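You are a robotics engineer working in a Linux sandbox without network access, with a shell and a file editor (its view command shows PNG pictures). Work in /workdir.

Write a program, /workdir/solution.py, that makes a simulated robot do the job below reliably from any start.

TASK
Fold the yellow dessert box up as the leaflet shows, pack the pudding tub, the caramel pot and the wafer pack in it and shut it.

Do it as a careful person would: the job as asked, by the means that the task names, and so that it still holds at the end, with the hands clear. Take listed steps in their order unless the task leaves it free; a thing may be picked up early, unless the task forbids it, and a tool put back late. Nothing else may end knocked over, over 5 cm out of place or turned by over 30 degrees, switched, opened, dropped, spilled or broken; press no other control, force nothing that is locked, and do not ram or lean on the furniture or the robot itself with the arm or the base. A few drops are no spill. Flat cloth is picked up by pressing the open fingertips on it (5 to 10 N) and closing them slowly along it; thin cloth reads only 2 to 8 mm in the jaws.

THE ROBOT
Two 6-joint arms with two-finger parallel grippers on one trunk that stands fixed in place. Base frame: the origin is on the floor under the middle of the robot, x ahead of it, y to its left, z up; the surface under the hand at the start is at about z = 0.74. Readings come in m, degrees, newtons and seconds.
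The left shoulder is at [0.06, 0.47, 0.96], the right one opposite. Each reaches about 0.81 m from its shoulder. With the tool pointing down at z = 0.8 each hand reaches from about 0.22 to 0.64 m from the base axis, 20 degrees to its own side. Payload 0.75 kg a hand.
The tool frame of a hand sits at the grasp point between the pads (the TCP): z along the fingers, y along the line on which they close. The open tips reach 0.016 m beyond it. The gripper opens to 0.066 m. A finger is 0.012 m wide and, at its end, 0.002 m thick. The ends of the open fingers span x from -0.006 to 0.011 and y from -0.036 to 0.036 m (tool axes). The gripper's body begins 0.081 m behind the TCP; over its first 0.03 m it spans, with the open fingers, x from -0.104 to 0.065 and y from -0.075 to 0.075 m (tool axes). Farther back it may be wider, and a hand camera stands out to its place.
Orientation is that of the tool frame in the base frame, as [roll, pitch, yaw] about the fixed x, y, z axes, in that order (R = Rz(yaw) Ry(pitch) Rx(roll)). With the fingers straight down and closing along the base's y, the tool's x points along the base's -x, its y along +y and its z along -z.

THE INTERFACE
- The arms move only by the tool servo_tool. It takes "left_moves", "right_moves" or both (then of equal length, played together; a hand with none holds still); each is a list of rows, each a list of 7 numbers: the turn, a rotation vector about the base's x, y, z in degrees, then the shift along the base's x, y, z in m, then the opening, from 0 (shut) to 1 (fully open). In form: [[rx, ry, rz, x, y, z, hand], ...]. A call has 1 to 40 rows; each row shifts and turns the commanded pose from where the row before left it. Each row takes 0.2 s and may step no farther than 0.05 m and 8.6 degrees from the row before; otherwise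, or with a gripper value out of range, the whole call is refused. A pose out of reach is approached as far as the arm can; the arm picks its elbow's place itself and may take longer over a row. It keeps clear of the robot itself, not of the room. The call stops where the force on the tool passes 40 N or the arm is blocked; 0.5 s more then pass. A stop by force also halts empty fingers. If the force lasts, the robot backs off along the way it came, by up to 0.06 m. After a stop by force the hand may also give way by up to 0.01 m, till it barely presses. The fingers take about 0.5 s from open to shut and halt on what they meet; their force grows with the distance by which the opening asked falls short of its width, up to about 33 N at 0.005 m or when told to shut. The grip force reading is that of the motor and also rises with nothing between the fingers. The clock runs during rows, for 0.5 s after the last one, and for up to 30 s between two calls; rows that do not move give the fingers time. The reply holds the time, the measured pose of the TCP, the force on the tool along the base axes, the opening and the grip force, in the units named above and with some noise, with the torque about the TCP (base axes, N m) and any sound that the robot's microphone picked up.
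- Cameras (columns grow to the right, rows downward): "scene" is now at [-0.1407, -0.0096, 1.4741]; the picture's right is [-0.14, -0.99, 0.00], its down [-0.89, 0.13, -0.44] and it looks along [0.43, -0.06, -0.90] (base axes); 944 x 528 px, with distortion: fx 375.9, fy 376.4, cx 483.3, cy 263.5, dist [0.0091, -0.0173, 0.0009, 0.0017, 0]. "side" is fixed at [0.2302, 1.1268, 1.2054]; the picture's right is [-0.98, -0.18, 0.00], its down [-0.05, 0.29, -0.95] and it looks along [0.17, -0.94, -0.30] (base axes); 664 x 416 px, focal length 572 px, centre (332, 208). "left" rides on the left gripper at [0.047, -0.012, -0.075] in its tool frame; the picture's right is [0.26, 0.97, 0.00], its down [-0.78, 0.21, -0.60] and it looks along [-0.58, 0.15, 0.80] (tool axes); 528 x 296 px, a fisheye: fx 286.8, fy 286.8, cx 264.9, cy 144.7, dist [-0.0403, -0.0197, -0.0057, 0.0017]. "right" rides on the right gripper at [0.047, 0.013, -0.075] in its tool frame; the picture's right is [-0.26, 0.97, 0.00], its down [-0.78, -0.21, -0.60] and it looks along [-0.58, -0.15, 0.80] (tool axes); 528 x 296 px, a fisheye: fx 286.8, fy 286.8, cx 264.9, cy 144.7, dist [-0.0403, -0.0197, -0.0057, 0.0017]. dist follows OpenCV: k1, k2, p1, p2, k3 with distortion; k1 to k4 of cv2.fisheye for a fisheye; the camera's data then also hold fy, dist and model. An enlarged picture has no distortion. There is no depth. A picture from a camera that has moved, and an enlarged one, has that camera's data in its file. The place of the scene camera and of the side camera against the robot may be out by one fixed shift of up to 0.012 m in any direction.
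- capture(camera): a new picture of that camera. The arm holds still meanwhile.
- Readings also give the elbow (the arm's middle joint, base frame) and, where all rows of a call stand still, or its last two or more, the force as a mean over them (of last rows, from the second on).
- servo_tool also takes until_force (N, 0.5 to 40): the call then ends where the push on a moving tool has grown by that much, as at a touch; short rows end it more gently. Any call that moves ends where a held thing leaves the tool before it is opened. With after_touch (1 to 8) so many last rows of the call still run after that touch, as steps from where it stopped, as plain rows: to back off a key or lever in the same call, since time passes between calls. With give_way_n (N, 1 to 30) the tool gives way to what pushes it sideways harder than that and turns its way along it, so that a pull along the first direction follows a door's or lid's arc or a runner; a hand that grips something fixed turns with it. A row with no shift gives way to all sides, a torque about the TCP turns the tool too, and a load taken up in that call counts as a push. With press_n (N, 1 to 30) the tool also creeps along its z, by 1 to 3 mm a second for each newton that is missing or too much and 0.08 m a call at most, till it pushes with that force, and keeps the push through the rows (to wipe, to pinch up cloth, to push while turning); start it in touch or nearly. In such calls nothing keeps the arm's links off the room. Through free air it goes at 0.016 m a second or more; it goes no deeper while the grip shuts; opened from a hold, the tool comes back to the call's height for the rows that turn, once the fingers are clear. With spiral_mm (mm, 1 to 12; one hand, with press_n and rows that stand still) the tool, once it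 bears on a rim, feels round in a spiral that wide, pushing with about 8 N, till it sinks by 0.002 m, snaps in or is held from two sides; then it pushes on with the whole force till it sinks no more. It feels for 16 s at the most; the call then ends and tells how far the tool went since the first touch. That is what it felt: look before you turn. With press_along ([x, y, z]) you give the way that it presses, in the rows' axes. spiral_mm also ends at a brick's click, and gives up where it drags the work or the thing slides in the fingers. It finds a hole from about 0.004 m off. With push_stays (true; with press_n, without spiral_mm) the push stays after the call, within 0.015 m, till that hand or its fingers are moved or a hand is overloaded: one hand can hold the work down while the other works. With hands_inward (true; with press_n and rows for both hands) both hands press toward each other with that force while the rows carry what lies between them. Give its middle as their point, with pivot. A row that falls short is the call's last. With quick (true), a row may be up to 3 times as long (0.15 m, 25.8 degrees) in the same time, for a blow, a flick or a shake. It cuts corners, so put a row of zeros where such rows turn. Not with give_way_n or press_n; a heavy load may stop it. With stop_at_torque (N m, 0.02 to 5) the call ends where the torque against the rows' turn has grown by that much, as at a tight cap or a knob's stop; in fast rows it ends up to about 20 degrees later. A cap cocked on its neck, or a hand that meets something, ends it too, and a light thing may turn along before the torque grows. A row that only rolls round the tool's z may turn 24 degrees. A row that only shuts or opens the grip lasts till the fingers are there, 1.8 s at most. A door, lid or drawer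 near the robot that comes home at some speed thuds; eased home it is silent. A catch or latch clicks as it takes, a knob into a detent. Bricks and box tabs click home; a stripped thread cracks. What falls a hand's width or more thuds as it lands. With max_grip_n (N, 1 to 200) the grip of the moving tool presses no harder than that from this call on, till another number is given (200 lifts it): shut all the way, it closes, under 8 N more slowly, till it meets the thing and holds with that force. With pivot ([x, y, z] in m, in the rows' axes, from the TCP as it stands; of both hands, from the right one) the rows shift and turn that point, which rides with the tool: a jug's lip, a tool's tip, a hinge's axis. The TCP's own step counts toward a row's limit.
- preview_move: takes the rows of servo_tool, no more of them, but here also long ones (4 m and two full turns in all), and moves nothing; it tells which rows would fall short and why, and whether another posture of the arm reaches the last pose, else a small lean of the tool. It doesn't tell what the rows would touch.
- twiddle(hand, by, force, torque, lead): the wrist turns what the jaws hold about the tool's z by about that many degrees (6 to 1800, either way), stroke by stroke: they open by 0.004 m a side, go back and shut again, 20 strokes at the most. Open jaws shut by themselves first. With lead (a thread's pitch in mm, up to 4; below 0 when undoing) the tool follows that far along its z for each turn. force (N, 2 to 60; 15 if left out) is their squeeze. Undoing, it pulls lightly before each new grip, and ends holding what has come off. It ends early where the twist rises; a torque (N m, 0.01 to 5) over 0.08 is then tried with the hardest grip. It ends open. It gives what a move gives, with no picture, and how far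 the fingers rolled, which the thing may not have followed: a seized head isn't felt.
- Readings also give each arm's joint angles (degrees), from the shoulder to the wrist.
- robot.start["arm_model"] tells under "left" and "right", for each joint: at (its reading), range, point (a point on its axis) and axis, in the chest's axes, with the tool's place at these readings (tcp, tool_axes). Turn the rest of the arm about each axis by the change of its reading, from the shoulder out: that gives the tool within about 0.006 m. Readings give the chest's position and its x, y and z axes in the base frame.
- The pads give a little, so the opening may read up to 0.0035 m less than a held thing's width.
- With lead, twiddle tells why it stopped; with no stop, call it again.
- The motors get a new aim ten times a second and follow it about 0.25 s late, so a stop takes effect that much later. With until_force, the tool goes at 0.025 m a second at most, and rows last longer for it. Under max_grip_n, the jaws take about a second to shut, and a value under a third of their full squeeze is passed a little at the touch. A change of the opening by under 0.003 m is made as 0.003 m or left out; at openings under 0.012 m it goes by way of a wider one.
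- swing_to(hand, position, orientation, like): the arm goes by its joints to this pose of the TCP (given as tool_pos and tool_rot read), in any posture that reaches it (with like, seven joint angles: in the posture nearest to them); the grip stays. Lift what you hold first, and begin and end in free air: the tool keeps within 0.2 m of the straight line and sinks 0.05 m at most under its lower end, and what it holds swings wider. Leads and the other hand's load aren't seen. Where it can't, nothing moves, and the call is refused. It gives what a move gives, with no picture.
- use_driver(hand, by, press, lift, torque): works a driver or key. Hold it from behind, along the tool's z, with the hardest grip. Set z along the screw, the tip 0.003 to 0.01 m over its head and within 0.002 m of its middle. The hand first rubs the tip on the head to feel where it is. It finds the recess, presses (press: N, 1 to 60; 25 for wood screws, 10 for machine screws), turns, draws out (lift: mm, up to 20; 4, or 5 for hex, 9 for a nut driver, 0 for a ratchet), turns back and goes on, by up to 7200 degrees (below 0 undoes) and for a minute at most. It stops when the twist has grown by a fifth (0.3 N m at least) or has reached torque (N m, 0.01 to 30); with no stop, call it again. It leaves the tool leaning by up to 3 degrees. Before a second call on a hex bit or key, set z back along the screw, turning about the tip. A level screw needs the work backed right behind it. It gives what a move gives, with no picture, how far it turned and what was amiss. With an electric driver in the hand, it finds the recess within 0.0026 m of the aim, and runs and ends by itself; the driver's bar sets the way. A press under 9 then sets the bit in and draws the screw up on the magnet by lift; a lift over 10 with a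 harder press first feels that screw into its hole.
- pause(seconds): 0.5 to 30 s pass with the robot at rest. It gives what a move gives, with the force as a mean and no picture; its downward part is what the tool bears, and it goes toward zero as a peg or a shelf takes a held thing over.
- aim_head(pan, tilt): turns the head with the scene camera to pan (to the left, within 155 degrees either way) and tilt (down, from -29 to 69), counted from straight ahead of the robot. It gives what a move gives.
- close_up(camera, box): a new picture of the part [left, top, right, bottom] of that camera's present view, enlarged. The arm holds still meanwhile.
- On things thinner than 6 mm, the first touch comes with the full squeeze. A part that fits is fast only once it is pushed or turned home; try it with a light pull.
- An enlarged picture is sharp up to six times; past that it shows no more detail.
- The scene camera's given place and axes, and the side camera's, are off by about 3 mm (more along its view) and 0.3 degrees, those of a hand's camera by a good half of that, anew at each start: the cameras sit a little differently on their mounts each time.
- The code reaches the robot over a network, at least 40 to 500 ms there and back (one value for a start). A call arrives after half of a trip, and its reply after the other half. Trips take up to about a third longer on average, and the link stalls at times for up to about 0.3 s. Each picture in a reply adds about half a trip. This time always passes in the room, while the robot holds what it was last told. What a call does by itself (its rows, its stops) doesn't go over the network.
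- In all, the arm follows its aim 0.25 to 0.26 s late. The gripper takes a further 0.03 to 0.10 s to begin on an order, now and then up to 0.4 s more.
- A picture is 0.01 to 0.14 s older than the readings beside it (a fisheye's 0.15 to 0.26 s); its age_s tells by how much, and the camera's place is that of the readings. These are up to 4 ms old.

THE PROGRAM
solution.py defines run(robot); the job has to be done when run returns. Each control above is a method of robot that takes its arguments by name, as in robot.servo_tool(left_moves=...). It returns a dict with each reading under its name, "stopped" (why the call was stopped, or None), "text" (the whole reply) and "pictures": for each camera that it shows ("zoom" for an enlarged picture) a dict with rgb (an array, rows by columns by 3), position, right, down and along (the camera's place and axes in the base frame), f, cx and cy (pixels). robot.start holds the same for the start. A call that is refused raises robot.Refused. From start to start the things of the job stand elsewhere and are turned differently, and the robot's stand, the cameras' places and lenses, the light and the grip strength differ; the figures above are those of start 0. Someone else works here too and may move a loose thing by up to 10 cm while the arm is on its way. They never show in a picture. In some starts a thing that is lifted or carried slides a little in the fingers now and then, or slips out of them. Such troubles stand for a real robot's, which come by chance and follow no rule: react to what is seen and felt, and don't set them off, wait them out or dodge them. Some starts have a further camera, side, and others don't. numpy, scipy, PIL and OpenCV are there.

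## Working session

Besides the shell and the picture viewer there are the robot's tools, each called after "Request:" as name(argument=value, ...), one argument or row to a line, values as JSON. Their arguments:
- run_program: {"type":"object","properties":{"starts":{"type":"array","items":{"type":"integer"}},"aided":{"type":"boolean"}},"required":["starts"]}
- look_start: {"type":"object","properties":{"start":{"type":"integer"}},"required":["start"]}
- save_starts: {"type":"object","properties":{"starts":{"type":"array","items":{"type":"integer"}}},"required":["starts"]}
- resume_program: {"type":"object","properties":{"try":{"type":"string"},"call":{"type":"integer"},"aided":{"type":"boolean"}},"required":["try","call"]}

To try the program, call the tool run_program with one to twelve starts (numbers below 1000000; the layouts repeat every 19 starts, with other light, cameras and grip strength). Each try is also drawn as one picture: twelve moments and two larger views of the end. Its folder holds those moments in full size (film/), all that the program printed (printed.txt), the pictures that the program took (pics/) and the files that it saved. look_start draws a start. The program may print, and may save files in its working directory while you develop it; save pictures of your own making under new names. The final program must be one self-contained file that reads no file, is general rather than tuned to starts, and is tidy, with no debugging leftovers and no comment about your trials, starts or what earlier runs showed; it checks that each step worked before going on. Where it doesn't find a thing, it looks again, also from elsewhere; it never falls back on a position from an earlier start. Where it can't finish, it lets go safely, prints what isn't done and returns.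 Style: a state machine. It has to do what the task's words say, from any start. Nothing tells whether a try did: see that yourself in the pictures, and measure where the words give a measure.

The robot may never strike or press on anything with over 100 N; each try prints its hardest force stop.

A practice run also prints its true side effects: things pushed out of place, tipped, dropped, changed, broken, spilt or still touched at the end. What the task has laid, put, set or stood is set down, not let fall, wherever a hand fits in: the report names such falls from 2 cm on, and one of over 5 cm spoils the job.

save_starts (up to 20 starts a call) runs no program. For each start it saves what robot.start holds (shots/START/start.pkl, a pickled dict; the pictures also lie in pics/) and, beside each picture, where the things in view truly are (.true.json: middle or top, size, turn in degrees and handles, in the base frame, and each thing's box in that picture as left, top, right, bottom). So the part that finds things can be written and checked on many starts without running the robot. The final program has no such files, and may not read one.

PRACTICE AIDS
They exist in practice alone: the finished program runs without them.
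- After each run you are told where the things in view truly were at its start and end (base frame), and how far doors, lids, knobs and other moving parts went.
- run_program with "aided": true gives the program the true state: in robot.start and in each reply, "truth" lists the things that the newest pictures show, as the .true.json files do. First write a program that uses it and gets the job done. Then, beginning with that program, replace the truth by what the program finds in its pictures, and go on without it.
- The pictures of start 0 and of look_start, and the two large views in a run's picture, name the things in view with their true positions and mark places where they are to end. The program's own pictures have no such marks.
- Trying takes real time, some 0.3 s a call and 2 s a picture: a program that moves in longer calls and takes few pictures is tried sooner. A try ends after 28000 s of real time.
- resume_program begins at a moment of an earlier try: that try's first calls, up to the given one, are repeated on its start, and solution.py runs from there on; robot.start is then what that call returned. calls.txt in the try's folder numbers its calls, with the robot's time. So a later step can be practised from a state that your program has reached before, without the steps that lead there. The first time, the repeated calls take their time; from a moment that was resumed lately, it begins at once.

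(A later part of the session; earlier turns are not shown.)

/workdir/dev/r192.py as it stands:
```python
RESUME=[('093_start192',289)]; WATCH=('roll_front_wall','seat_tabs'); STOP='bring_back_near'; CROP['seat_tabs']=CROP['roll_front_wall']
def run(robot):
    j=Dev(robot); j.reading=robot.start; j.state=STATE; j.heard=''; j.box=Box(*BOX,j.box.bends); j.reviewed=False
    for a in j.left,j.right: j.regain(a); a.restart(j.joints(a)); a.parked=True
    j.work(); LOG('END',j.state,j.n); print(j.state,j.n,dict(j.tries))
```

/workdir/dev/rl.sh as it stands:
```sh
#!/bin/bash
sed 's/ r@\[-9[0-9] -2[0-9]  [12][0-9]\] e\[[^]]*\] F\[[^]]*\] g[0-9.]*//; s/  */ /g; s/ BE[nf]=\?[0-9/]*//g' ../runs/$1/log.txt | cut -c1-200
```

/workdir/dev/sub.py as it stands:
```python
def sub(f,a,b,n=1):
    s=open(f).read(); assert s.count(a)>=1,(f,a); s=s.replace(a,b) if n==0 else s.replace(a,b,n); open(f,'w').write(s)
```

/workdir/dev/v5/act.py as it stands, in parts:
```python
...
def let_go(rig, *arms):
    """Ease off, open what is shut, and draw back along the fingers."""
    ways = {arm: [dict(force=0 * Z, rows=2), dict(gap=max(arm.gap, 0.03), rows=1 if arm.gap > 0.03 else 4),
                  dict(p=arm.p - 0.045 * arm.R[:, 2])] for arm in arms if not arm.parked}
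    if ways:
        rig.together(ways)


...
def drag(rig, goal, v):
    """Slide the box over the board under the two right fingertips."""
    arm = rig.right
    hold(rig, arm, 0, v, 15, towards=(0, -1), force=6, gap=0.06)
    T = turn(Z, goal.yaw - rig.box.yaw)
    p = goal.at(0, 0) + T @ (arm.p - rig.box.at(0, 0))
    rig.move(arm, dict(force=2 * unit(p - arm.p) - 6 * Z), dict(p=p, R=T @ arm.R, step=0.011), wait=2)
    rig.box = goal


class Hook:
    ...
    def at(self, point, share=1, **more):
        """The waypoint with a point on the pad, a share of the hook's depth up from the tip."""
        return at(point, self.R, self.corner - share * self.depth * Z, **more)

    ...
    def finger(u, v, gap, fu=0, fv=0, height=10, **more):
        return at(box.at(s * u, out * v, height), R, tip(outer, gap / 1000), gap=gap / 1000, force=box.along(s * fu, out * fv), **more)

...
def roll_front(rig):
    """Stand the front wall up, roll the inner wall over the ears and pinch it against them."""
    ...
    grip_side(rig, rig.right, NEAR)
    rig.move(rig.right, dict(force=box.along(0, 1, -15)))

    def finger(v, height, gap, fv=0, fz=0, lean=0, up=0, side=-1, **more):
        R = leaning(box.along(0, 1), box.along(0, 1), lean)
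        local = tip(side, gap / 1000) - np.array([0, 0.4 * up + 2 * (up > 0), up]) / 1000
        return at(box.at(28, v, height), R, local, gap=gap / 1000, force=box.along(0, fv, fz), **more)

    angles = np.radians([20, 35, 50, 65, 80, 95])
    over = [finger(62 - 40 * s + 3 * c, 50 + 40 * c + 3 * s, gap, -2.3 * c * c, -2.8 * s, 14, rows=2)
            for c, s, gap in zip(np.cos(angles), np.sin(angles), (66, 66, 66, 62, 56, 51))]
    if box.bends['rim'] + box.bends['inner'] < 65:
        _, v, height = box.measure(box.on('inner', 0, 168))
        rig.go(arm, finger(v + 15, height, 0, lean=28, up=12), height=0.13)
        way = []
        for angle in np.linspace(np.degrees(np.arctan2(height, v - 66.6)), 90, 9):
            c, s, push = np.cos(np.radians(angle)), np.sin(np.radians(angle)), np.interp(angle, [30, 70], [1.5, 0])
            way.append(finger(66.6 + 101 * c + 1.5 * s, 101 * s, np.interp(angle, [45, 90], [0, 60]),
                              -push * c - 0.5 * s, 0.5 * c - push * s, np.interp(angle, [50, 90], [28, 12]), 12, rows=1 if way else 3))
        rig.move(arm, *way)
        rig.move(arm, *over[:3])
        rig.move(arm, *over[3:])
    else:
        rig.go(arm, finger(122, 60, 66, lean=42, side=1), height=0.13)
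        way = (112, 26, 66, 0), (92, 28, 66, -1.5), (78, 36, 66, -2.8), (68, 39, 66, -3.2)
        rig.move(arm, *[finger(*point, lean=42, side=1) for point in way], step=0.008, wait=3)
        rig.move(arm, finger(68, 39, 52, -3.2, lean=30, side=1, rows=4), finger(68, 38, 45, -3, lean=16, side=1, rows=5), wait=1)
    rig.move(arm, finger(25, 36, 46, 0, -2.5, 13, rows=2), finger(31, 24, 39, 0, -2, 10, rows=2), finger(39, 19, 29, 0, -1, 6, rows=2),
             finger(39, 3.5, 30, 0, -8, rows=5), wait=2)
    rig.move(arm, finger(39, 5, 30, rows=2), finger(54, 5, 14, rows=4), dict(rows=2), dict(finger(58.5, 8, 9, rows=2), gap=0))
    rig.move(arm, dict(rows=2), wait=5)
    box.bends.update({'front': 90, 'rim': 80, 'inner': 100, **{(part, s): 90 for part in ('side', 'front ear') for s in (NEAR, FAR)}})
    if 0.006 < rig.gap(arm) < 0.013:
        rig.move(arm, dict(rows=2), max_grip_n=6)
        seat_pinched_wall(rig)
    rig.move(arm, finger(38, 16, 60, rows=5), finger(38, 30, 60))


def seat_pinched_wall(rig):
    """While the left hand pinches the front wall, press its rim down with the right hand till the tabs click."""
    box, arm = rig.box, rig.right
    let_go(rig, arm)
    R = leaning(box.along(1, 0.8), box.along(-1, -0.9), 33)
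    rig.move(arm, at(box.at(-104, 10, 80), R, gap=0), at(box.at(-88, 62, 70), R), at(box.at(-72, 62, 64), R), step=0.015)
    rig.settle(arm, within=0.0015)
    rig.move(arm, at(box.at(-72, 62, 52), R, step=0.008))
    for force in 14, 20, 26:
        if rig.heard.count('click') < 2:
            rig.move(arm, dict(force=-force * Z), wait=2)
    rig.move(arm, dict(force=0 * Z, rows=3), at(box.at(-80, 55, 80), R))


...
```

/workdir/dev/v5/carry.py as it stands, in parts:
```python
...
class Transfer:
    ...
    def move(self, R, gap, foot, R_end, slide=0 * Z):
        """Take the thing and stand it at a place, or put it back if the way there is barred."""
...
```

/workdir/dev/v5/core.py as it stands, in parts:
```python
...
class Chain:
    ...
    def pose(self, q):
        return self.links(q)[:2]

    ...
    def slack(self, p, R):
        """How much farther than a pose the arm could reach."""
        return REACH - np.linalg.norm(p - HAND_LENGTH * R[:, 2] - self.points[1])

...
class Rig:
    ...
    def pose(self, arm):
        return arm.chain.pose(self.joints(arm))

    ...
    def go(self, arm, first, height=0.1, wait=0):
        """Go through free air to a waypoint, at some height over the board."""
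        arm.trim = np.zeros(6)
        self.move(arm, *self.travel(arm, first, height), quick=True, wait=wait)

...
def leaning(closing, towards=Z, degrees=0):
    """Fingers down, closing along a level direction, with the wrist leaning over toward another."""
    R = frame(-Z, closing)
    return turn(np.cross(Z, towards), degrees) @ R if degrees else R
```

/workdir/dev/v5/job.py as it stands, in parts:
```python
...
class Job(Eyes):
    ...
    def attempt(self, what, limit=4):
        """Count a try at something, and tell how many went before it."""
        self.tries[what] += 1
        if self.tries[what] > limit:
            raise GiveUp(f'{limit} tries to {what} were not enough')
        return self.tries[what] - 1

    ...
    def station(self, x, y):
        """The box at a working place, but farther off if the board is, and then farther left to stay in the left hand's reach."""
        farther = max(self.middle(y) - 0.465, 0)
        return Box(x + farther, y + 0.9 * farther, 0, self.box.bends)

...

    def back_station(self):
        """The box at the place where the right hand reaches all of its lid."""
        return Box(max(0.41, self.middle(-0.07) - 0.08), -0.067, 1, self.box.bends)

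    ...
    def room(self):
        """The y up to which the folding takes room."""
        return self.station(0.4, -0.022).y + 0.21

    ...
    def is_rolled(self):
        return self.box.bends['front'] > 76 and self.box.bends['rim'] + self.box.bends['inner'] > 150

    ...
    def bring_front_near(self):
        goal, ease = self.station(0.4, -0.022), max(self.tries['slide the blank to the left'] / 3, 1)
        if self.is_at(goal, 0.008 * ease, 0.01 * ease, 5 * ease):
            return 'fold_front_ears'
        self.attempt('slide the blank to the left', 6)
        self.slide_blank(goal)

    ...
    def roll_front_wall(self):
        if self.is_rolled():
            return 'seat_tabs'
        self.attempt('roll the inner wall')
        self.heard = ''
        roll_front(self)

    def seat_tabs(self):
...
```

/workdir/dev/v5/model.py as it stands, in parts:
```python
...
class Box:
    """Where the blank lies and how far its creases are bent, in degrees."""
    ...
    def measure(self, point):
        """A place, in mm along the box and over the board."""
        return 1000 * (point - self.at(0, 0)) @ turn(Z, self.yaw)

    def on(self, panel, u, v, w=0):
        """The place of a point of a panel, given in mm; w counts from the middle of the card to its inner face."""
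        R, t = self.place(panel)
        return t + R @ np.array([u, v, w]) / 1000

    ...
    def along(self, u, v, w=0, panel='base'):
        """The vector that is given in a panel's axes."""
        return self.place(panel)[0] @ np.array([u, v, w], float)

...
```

```bash
cd /workdir/dev; cat > /tmp/ed.py <<'E'
from sub import sub
s=open('act.py').read()
a=s.index("    angles = np.radians([20, 35, 50, 65, 80, 95])"); b=s.index("    rig.move(arm, dict(rows=2), wait=5)")
new='''    angles = np.radians([20, 35, 50, 65, 80, 95])
    over = [finger(62 - 40 * s + 3 * c, 50 + 40 * c + 3 * s, gap, -2.3 * c * c, -2.8 * s, 14, rows=2)
            for c, s, gap in zip(np.cos(angles), np.sin(angles), (66, 66, 66, 62, 56, 51))]
    down = finger(25, 36, 46, 0, -2.5, 13, rows=2), finger(31, 24, 39, 0, -2, 10, rows=2), finger(39, 19, 29, 0, -1, 6, rows=2)
    if box.bends['rim'] + box.bends['inner'] < 65:
        _, v, height = box.measure(box.on('inner', 0, 168))
        rig.go(arm, finger(v + 30, height, 0, lean=28, up=12), height=0.13)
        way = []
        for angle in np.linspace(np.degrees(np.arctan2(height, v - 66.6)), 90, 9):
            c, s, push = np.cos(np.radians(angle)), np.sin(np.radians(angle)), np.interp(angle, [30, 70], [1.5, 0])
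            way.append(finger(66.6 + 101 * c + 1.5 * s, 101 * s, np.interp(angle, [45, 90], [0, 60]),
                              -push * c - 0.5 * s, 0.5 * c - push * s, np.interp(angle, [50, 90], [28, 12]), 12, rows=1 if way else 6))
        rig.move(arm, *way)
        rig.move(arm, *over[:3])
        rig.move(arm, *over[3:])
        rig.move(arm, *down, finger(39, 3.5, 30, 0, -8, rows=5), wait=2)
        rig.move(arm, finger(39, 5, 30, rows=2), finger(54, 5, 14, rows=4), dict(rows=2), dict(finger(58.5, 8, 9, rows=2), gap=0))
    else:  # creased already: the rim stands higher, so the finger keeps to the inner wall's face, where it cannot jam
        rig.go(arm, finger(122, 60, 66, lean=42, side=1), height=0.13)
        way = (112, 26, 66, 0), (92, 28, 66, -1.5), (78, 36, 66, -2.8), (68, 39, 66, -3.2)
        rig.move(arm, *[finger(*point, lean=42, side=1) for point in way], step=0.008, wait=3)
        rig.move(arm, finger(68, 39, 52, -3.2, lean=30, side=1, rows=4), finger(68, 38, 45, -3, lean=16, side=1, rows=5), wait=1)
        rig.move(arm, *down, wait=2)
        rig.move(arm, finger(54, 15, 14, rows=4), dict(rows=2), dict(finger(58.5, 13, 9, rows=2), gap=0))
'''
open('act.py','w').write(s[:a]+new+s[b:])
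sub('act.py','''    box, arm = rig.box, rig.right
    let_go(rig, arm)
    R = leaning(box.along(1, 0.8)''','''    arm = rig.right
    let_go(rig, arm)
    pinched = rig.box.measure(rig.pose(rig.left)[0])[1]
    box = Box(*rig.box.at(0, pinched - 63.3)[:2], rig.box.yaw)
    R = leaning(box.along(1, 0.8)''')
sub('job.py','''    def back_station(self):''','''    def front_station(self):
        """The blank at the place where the left hand reaches all of its front."""
        return self.station(0.4, -0.022)

    def back_station(self):''')
sub('job.py','return self.station(0.4, -0.022).y + 0.21','return self.front_station().y + 0.21')
sub('job.py','goal, ease = self.station(0.4, -0.022), max','goal, ease = self.front_station(), max')
sub('job.py','''        if self.is_rolled():
            return 'seat_tabs'
        self.attempt('roll the inner wall')
        self.heard = ''
        roll_front(self)
''','''        """A wall that stands rolled is pinched once more unless both tabs have been heard to click."""
        if self.is_rolled() and (self.heard.count('click') > 1 or self.tries['pinch the wall again']):
            return 'seat_tabs'
        if self.left.chain.slack(**at(self.box.at(28, 54), leaning(Y))) < 0.008 and self.tries['slide the blank within reach'] < 4:
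            self.attempt('slide the blank within reach')
            return drag(self, self.front_station(), -10)
        if self.is_rolled():
            self.attempt('pinch the wall again')
        else:
            self.attempt('roll the inner wall', 6)
            self.heard = ''
        roll_front(self)
''')
E
PYTHONPATH=. python /tmp/ed.py; diff v5/job.py job.py; ./b.sh "$(cat r192.py)
STATE='roll_front_wall'; BOX=(0.399,-0.044,-6.5); MAXTRY=2"
```

```text
96a97,100
>     def front_station(self):
>         """The blank at the place where the left hand reaches all of its front."""
>         return self.station(0.4, -0.022)
> 
107c111
<         return self.station(0.4, -0.022).y + 0.21
---
>         return self.front_station().y + 0.21
212c216
<         goal, ease = self.station(0.4, -0.022), max(self.tries['slide the blank to the left'] / 3, 1)
---
>         goal, ease = self.front_station(), max(self.tries['slide the blank to the left'] / 3, 1)
242c246,247
<         if self.is_rolled():
---
>         """A wall that stands rolled is pinched once more unless both tabs have been heard to click."""
>         if self.is_rolled() and (self.heard.count('click') > 1 or self.tries['pinch the wall again']):
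244,245c249,256
<         self.attempt('roll the inner wall')
<         self.heard = ''
---
>         if self.left.chain.slack(**at(self.box.at(28, 54), leaning(Y))) < 0.008 and self.tries['slide the blank within reach'] < 4:
>             self.attempt('slide the blank within reach')
>             return drag(self, self.front_station(), -10)
>         if self.is_rolled():
>             self.attempt('pinch the wall again')
>         else:
>             self.attempt('roll the inner wall', 6)
>             self.heard = ''
```

Request:
resume_program(
  try="092_start192",
  call=310,
  aided=true,
)

```text
start 192: the program ran to its end; ended at 805 s after 49 calls; force stops 0; side effects: none; picture: runs/104_start192/film.png
truly, at the start (base frame, m): yellow dessert box middle [0.442, -0.164, 0.757], turned 180.0 degrees; pudding tub middle [0.337, 0.179, 0.772], turned -54.0 degrees; yellow dessert box inside top [0.442, -0.165, 0.759], turned 180.0 degrees; caramel pot middle [0.503, 0.067, 0.772], turned -61.0 degrees; wafer pack middle [0.466, 0.203, 0.772], turned 122.0 degrees; yellow dessert box right front ear middle [0.327, -0.071, 0.757], turned to -0.0 degrees (shut 90.0, open 0.0); yellow dessert box right side middle [0.327, -0.163, 0.757], turned to 0.0 degrees (shut 90.0, open 0.0); yellow dessert box front wall middle [0.442, -0.073, 0.757], turned to -0.0 degrees (shut 90.0, open 0.0); yellow dessert box wall top middle [0.442, -0.045, 0.757], turned to -0.0 degrees (shut 90.0, open 0.0); yellow dessert box inner wall middle [0.443, -0.019, 0.757], turned to 0.0 degrees (shut 90.0, open 0.0); white prep board middle [0.442, -0.165, 0.748], turned -90.0 degrees; yellow dessert box right back ear middle [0.327, -0.254, 0.757],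 turned to 0.0 degrees (shut 90.0, open 0.0); yellow dessert box back wall middle [0.442, -0.254, 0.757], turned to -0.0 degrees (shut 90.0, open 0.0); yellow dessert box left front ear middle [0.558, -0.071, 0.757], turned to -0.0 degrees (shut 90.0, open 0.0); yellow dessert box left side middle [0.558, -0.164, 0.757], turned to 0.0 degrees (shut 90.0, open 0.0); yellow dessert box right lid wing middle [0.337, -0.343, 0.757], turned to 0.0 degrees (shut 90.0, open 0.0)
truly, at the end (base frame, m): yellow dessert box middle [0.401, -0.036, 0.758], turned 173.0 degrees; pudding tub middle [0.334, 0.295, 0.756], turned -55.0 degrees; yellow dessert box inside top [0.401, -0.037, 0.759], turned 173.0 degrees; caramel pot middle [0.565, 0.295, 0.756], turned -62.0 degrees; wafer pack middle [0.466, 0.294, 0.756], turned 122.0 degrees; yellow dessert box lid flap middle [0.371, -0.291, 0.758], turned to 0.3 degrees (shut 90.0, open 0.0); yellow dessert box lid middle [0.381, -0.211, 0.757], turned to 0.1 degrees (shut 90.0, open 0.0); yellow dessert box right lid wing middle [0.276, -0.202, 0.758], turned to 0.2 degrees (shut 90.0, open 0.0); yellow dessert box left lid wing middle [0.484, -0.226, 0.761], turned to 10.6 degrees (shut 90.0, open 0.0); white prep board middle [0.442, -0.165, 0.748], turned -90.0 degrees; yellow dessert box back wall middle [0.391, -0.126, 0.758], turned to -0.2 degrees (shut 90.0, open 0.0); yellow dessert box right back ear middle [0.327, -0.099, 0.782], turned to 73.0 degrees (shut 90.0, open 0.0); yellow dessert box left back ear middle [0.458, -0.113, 0.782], turned to 74.5 degrees (shut 90.0, open 0.0); yellow dessert box right front ear middle [0.346, 0.035, 0.782], turned to 89.6 degrees (shut 90.0, open 0.0)
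truly, parts that move: yellow dessert box right front ear turns from 90 (shut) to 0 (open) degrees: -0 at the start, -0 to 90 on the way, 89.6 at the end; yellow dessert box right side turns from 90 (shut) to 0 (open) degrees: 0 at the start, 0 to 90.8 on the way, 89.1 at the end; yellow dessert box front wall turns from 90 (shut) to 0 (open) degrees: -0 at the start, -0 to 90.5 on the way, 89.4 at the end; yellow dessert box wall top turns from 90 (shut) to 0 (open) degrees: -0 at the start, -0 to 85.8 on the way, 85.8 at the end; yellow dessert box inner wall turns from 90 (shut) to 0 (open) degrees: 0 at the start, 0 to 108.9 on the way, 93.3 at the end; yellow dessert box right back ear turns from 90 (shut) to 0 (open) degrees: 0 at the start, 0 to 73 on the way, 73 at the end; yellow dessert box back wall turns from 90 (shut) to 0 (open) degrees: -0 at the start, -0.6 to 0.4 on the way, -0.2 at the end; yellow dessert box left front ear turns from 90 (shut) to 0 (open) degrees: -0 at the start, -0 to -0 on the way, -0 at the end
The box is folded, packed and shut.
done 338 {'roll the inner wall': 1, 'seat the tabs': 1}
```

```bash
cd /workdir/dev; ./rl.sh $(ls ../runs | grep '^[0-9]' | tail -1)
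```

```text
[291] roll_front_wall 0.397 -0.036 -6.9 Sn=82 Sf=84 FEf=90 FEn=89/82 F=49 T=51 I=66/60
 .295 box 0.401 -0.037 -7 F51 T51 I60 Sn89 FEn87
 .297 box 0.401 -0.037 -7 F51 T51 I60 Sn89 FEn86
 .300 l@[28 43 61] e[-2 -3 -1] F[-6 11 2] g65.9 box 0.402 -0.040 -8 F90 T47 I58 Sn91 FEn90 Sf83
 .302 l@[28 46 44] e[-3 -5 0] F[-10 19 2] g45.7 box 0.402 -0.041 -9 F90 T47 I59 Sn89 FEn90 Sf83
 .304 l@[28 53 17] e[ 0 -2 10] F[-4 6 7] g29.5 box 0.402 -0.040 -8 F88 T48 I95 Sn89 FEn90 Sf85
 .306 l@[28 63 13] e[ 1 -2 6] F[ 12 -16 0] g8.3 box 0.402 -0.039 -7 F90 T71 I109 Sn89 FEn90 Sf88
 .308 l@[28 63 13] e[ 0 -1 5] F[ 10 -14 0] g8.3 box 0.402 -0.039 -7 F90 T71 I109 Sn89 FEn90 Sf88
 .310 l@[28 63 13] e[ 1 -1 5] F[ 12 -16 0] g9.0 box 0.402 -0.039 -7 F90 T71 I109 Sn89 FEn90 Sf88
 .312 l@[28 63 13] e[ 1 -1 6] F[ 9 -13 0] g9.0 r@[-92 -40 61] e[ 1 -4 2] F[ 5 5 -4] g29.9 box 0.402 -0.039 -7 F90 T72 I108 Sn89 FEn90 Sf88
 .315 l@[28 63 13] e[ 0 -1 6] F[ 5 -8 0] g9.0 r@[-72 60 64] e[ 1 -1 1] F[-4 -9 3] g0.0 box 0.402 -0.038 -7 F90 T72 I108 Sn89 FEn90 Sf88
 .318 l@[28 63 13] e[1 0 5] F[ 5 -7 -1] g9.0 r@[-72 60 52] e[3 0 2] F[ 0 -3 5] g0.0 box 0.402 -0.038 -7 F90 T72 I108 Sn89 FEn90 Sf88
 ~ 319 click, click
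 .320 l@[28 63 13] e[ 0 -1 5] F[ 1 -3 -2] g9.0 r@[-72 60 52] e[ 1 -2 0] F[ 3 1 13] g0.0 box 0.402 -0.039 -7 F90 T81 I99 Sn89 FEn90 Sf89
 .322 l@[28 63 13] e[0 0 5] F[ 1 -3 -1] g9.0 r@[-80 53 80] e[-2 1 -2] F[ 5 11 -4] g0.0 box 0.402 -0.039 -7 F90 T81 I99 Sn89 FEn90 Sf89
 .324 l@[28 68 30] e[-1 0 -2] F[ 0 -2 -6] g59.8 r@[-80 53 80] e[-2 1 -1] F[ 4 11 -3] g0.0 box 0.402 -0.038 -7 F90 T81 I98 Sn89 FEn90 Sf89
 .326 l@[28 68 75] e[ 0 0 -1] F[ 9 -10 -3] g59.8 r@[-98 37 118] e[-1 1 -1] F[ 3 9 -4] g30.2 box 0.402 -0.038 -7 F90 T81 I98 Sn89 FEn90 Sf89
[327] roll_front_wall 0.399 -0.037 -6.9 Sn=88 Sf=89 FEf=90 FEn=90 F=89 T=80 I=113
 .334 l@[ 0 58 52] e[0 0 2] F[ 3 -6 21] g59.8 box 0.402 -0.038 -7 F89 T85 I94 Sn89 FEn90 Sf89
 .336 l@[ 0 74 95] e[ 3 1 -4] F[ 9 -9 -2] g59.8 box 0.401 -0.036 -7 F89 T86 I93 Sn89 FEn90 Sf89
[337] seat_tabs 0.399 -0.034 -6.8 Sn=87 Sf=91 FEf=90 FEn=90 F=88 T=83 I=112
END done 338
```

```bash
cd /workdir; ls; ls dev | head -80; md5sum solution.py dev/final_v5.txt
```

```text
dev
pics
runs
shots
solution.py
start0
act.py
act_v1.py
act_v2.py
an10.py
an11.py
an12.py
an13.py
an14.py
an15.py
an16.py
an17.py
an18.py
an19.py
an20.py
an21.py
an22.py
an23.py
an24.py
an25.py
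an26.py
an27.py
an30.py
an31.py
an32.py
an33.py
an34.py
an4.py
an40.py
an41.py
an42.py
an43.py
an44.py
an5.py
an50.py
an51.py
an52.py
an60.py
an61.py
an9.py
b.sh
bot.py
carry.py
core.py
core_v1.py
dbg.py
dbg_v1.py
dry.sh
e1.py
e10.py
e11.py
e12.py
e13.py
e14.py
e15.py
e16.py
e17.py
e18.py
e19.py
e2.py
e20.py
e21.py
e22.py
e23.py
e24.py
e25.py
e26.py
e27.py
e28.py
e29.py
e3.py
e30.py
e31.py
e32.py
e4.py
e5.py
e6.py
e7.py
e8.py
e9.py
eyes.py
c9cdb9bce4e1ac6e07c97ef9b5aa992d  solution.py
7b5d2fc7257fec1d7fa4b245d797a5d6  dev/final_v5.txt
```

```bash
cd /workdir/dev; for f in act.py job.py core.py model.py vision.py eyes.py carry.py; do diff v5/$f $f > /dev/null || { echo "== $f"; diff v5/$f $f; }; done; cat r192.py; cat b.sh; cat final.sh; cat dry.sh; cat rl.sh
```

```text
== act.py
189a190
>     down = finger(25, 36, 46, 0, -2.5, 13, rows=2), finger(31, 24, 39, 0, -2, 10, rows=2), finger(39, 19, 29, 0, -1, 6, rows=2)
192c193
<         rig.go(arm, finger(v + 15, height, 0, lean=28, up=12), height=0.13)
---
>         rig.go(arm, finger(v + 30, height, 0, lean=28, up=12), height=0.13)
197c198
<                               -push * c - 0.5 * s, 0.5 * c - push * s, np.interp(angle, [50, 90], [28, 12]), 12, rows=1 if way else 3))
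---
>                               -push * c - 0.5 * s, 0.5 * c - push * s, np.interp(angle, [50, 90], [28, 12]), 12, rows=1 if way else 6))
201c202,204
<     else:
---
>         rig.move(arm, *down, finger(39, 3.5, 30, 0, -8, rows=5), wait=2)
>         rig.move(arm, finger(39, 5, 30, rows=2), finger(54, 5, 14, rows=4), dict(rows=2), dict(finger(58.5, 8, 9, rows=2), gap=0))
>     else:  # creased already: the rim stands higher, so the finger keeps to the inner wall's face, where it cannot jam
206,208c209,210
<     rig.move(arm, finger(25, 36, 46, 0, -2.5, 13, rows=2), finger(31, 24, 39, 0, -2, 10, rows=2), finger(39, 19, 29, 0, -1, 6, rows=2),
<              finger(39, 3.5, 30, 0, -8, rows=5), wait=2)
<     rig.move(arm, finger(39, 5, 30, rows=2), finger(54, 5, 14, rows=4), dict(rows=2), dict(finger(58.5, 8, 9, rows=2), gap=0))
---
>         rig.move(arm, *down, wait=2)
>         rig.move(arm, finger(54, 15, 14, rows=4), dict(rows=2), dict(finger(58.5, 13, 9, rows=2), gap=0))
219c221
<     box, arm = rig.box, rig.right
---
>     arm = rig.right
220a223,224
>     pinched = rig.box.measure(rig.pose(rig.left)[0])[1]
>     box = Box(*rig.box.at(0, pinched - 63.3)[:2], rig.box.yaw)
== job.py
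96a97,100
>     def front_station(self):
>         """The blank at the place where the left hand reaches all of its front."""
>         return self.station(0.4, -0.022)
> 
107c111
<         return self.station(0.4, -0.022).y + 0.21
---
>         return self.front_station().y + 0.21
212c216
<         goal, ease = self.station(0.4, -0.022), max(self.tries['slide the blank to the left'] / 3, 1)
---
>         goal, ease = self.front_station(), max(self.tries['slide the blank to the left'] / 3, 1)
242c246,247
<         if self.is_rolled():
---
>         """A wall that stands rolled is pinched once more unless both tabs have been heard to click."""
>         if self.is_rolled() and (self.heard.count('click') > 1 or self.tries['pinch the wall again']):
244,245c249,256
<         self.attempt('roll the inner wall')
<         self.heard = ''
---
>         if self.left.chain.slack(**at(self.box.at(28, 54), leaning(Y))) < 0.008 and self.tries['slide the blank within reach'] < 4:
>             self.attempt('slide the blank within reach')
>             return drag(self, self.front_station(), -10)
>         if self.is_rolled():
>             self.attempt('pinch the wall again')
>         else:
>             self.attempt('roll the inner wall', 6)
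>             self.heard = ''
RESUME=[('093_start192',289)]; WATCH=('roll_front_wall','seat_tabs'); STOP='bring_back_near'; CROP['seat_tabs']=CROP['roll_front_wall']
def run(robot):
    j=Dev(robot); j.reading=robot.start; j.state=STATE; j.heard=''; j.box=Box(*BOX,j.box.bends); j.reviewed=False
    for a in j.left,j.right: j.regain(a); a.restart(j.joints(a)); a.parked=True
    j.work(); LOG('END',j.state,j.n); print(j.state,j.n,dict(j.tries))
#!/bin/bash
# b.sh 'python settings' : build the dev solution
cd /workdir/dev; echo "$1" > /tmp/set.py; cat core.py model.py vision.py eyes.py act.py carry.py job.py dbg.py /tmp/set.py > ../solution.py; python -m pyflakes ../solution.py 2>/dev/null | head; python -c "compile(open('../solution.py').read(),'s','exec')"
#!/bin/bash
cd /workdir/dev; cat core.py model.py vision.py eyes.py act.py carry.py job.py > ../solution.py; python -m pyflakes ../solution.py 2>/dev/null | head; python -c "compile(open('../solution.py').read(),'s','exec')"; wc ../solution.py
#!/bin/bash
cd /workdir/dev; echo $1 | tr ' ' '\n' | xargs -P2 -I{} sh -c 'OMP_NUM_THREADS=1 DRYRUN=1 python fake.py {} > /tmp/dry{}.txt 2>&1'; for k in $1; do echo "-- $k"; uniq /tmp/dry$k.txt | cut -c1-220 | head -${N:-20}; done
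#!/bin/bash
sed 's/ r@\[-9[0-9] -2[0-9]  [12][0-9]\] e\[[^]]*\] F\[[^]]*\] g[0-9.]*//; s/  */ /g; s/ BE[nf]=\?[0-9/]*//g' ../runs/$1/log.txt | cut -c1-200
```

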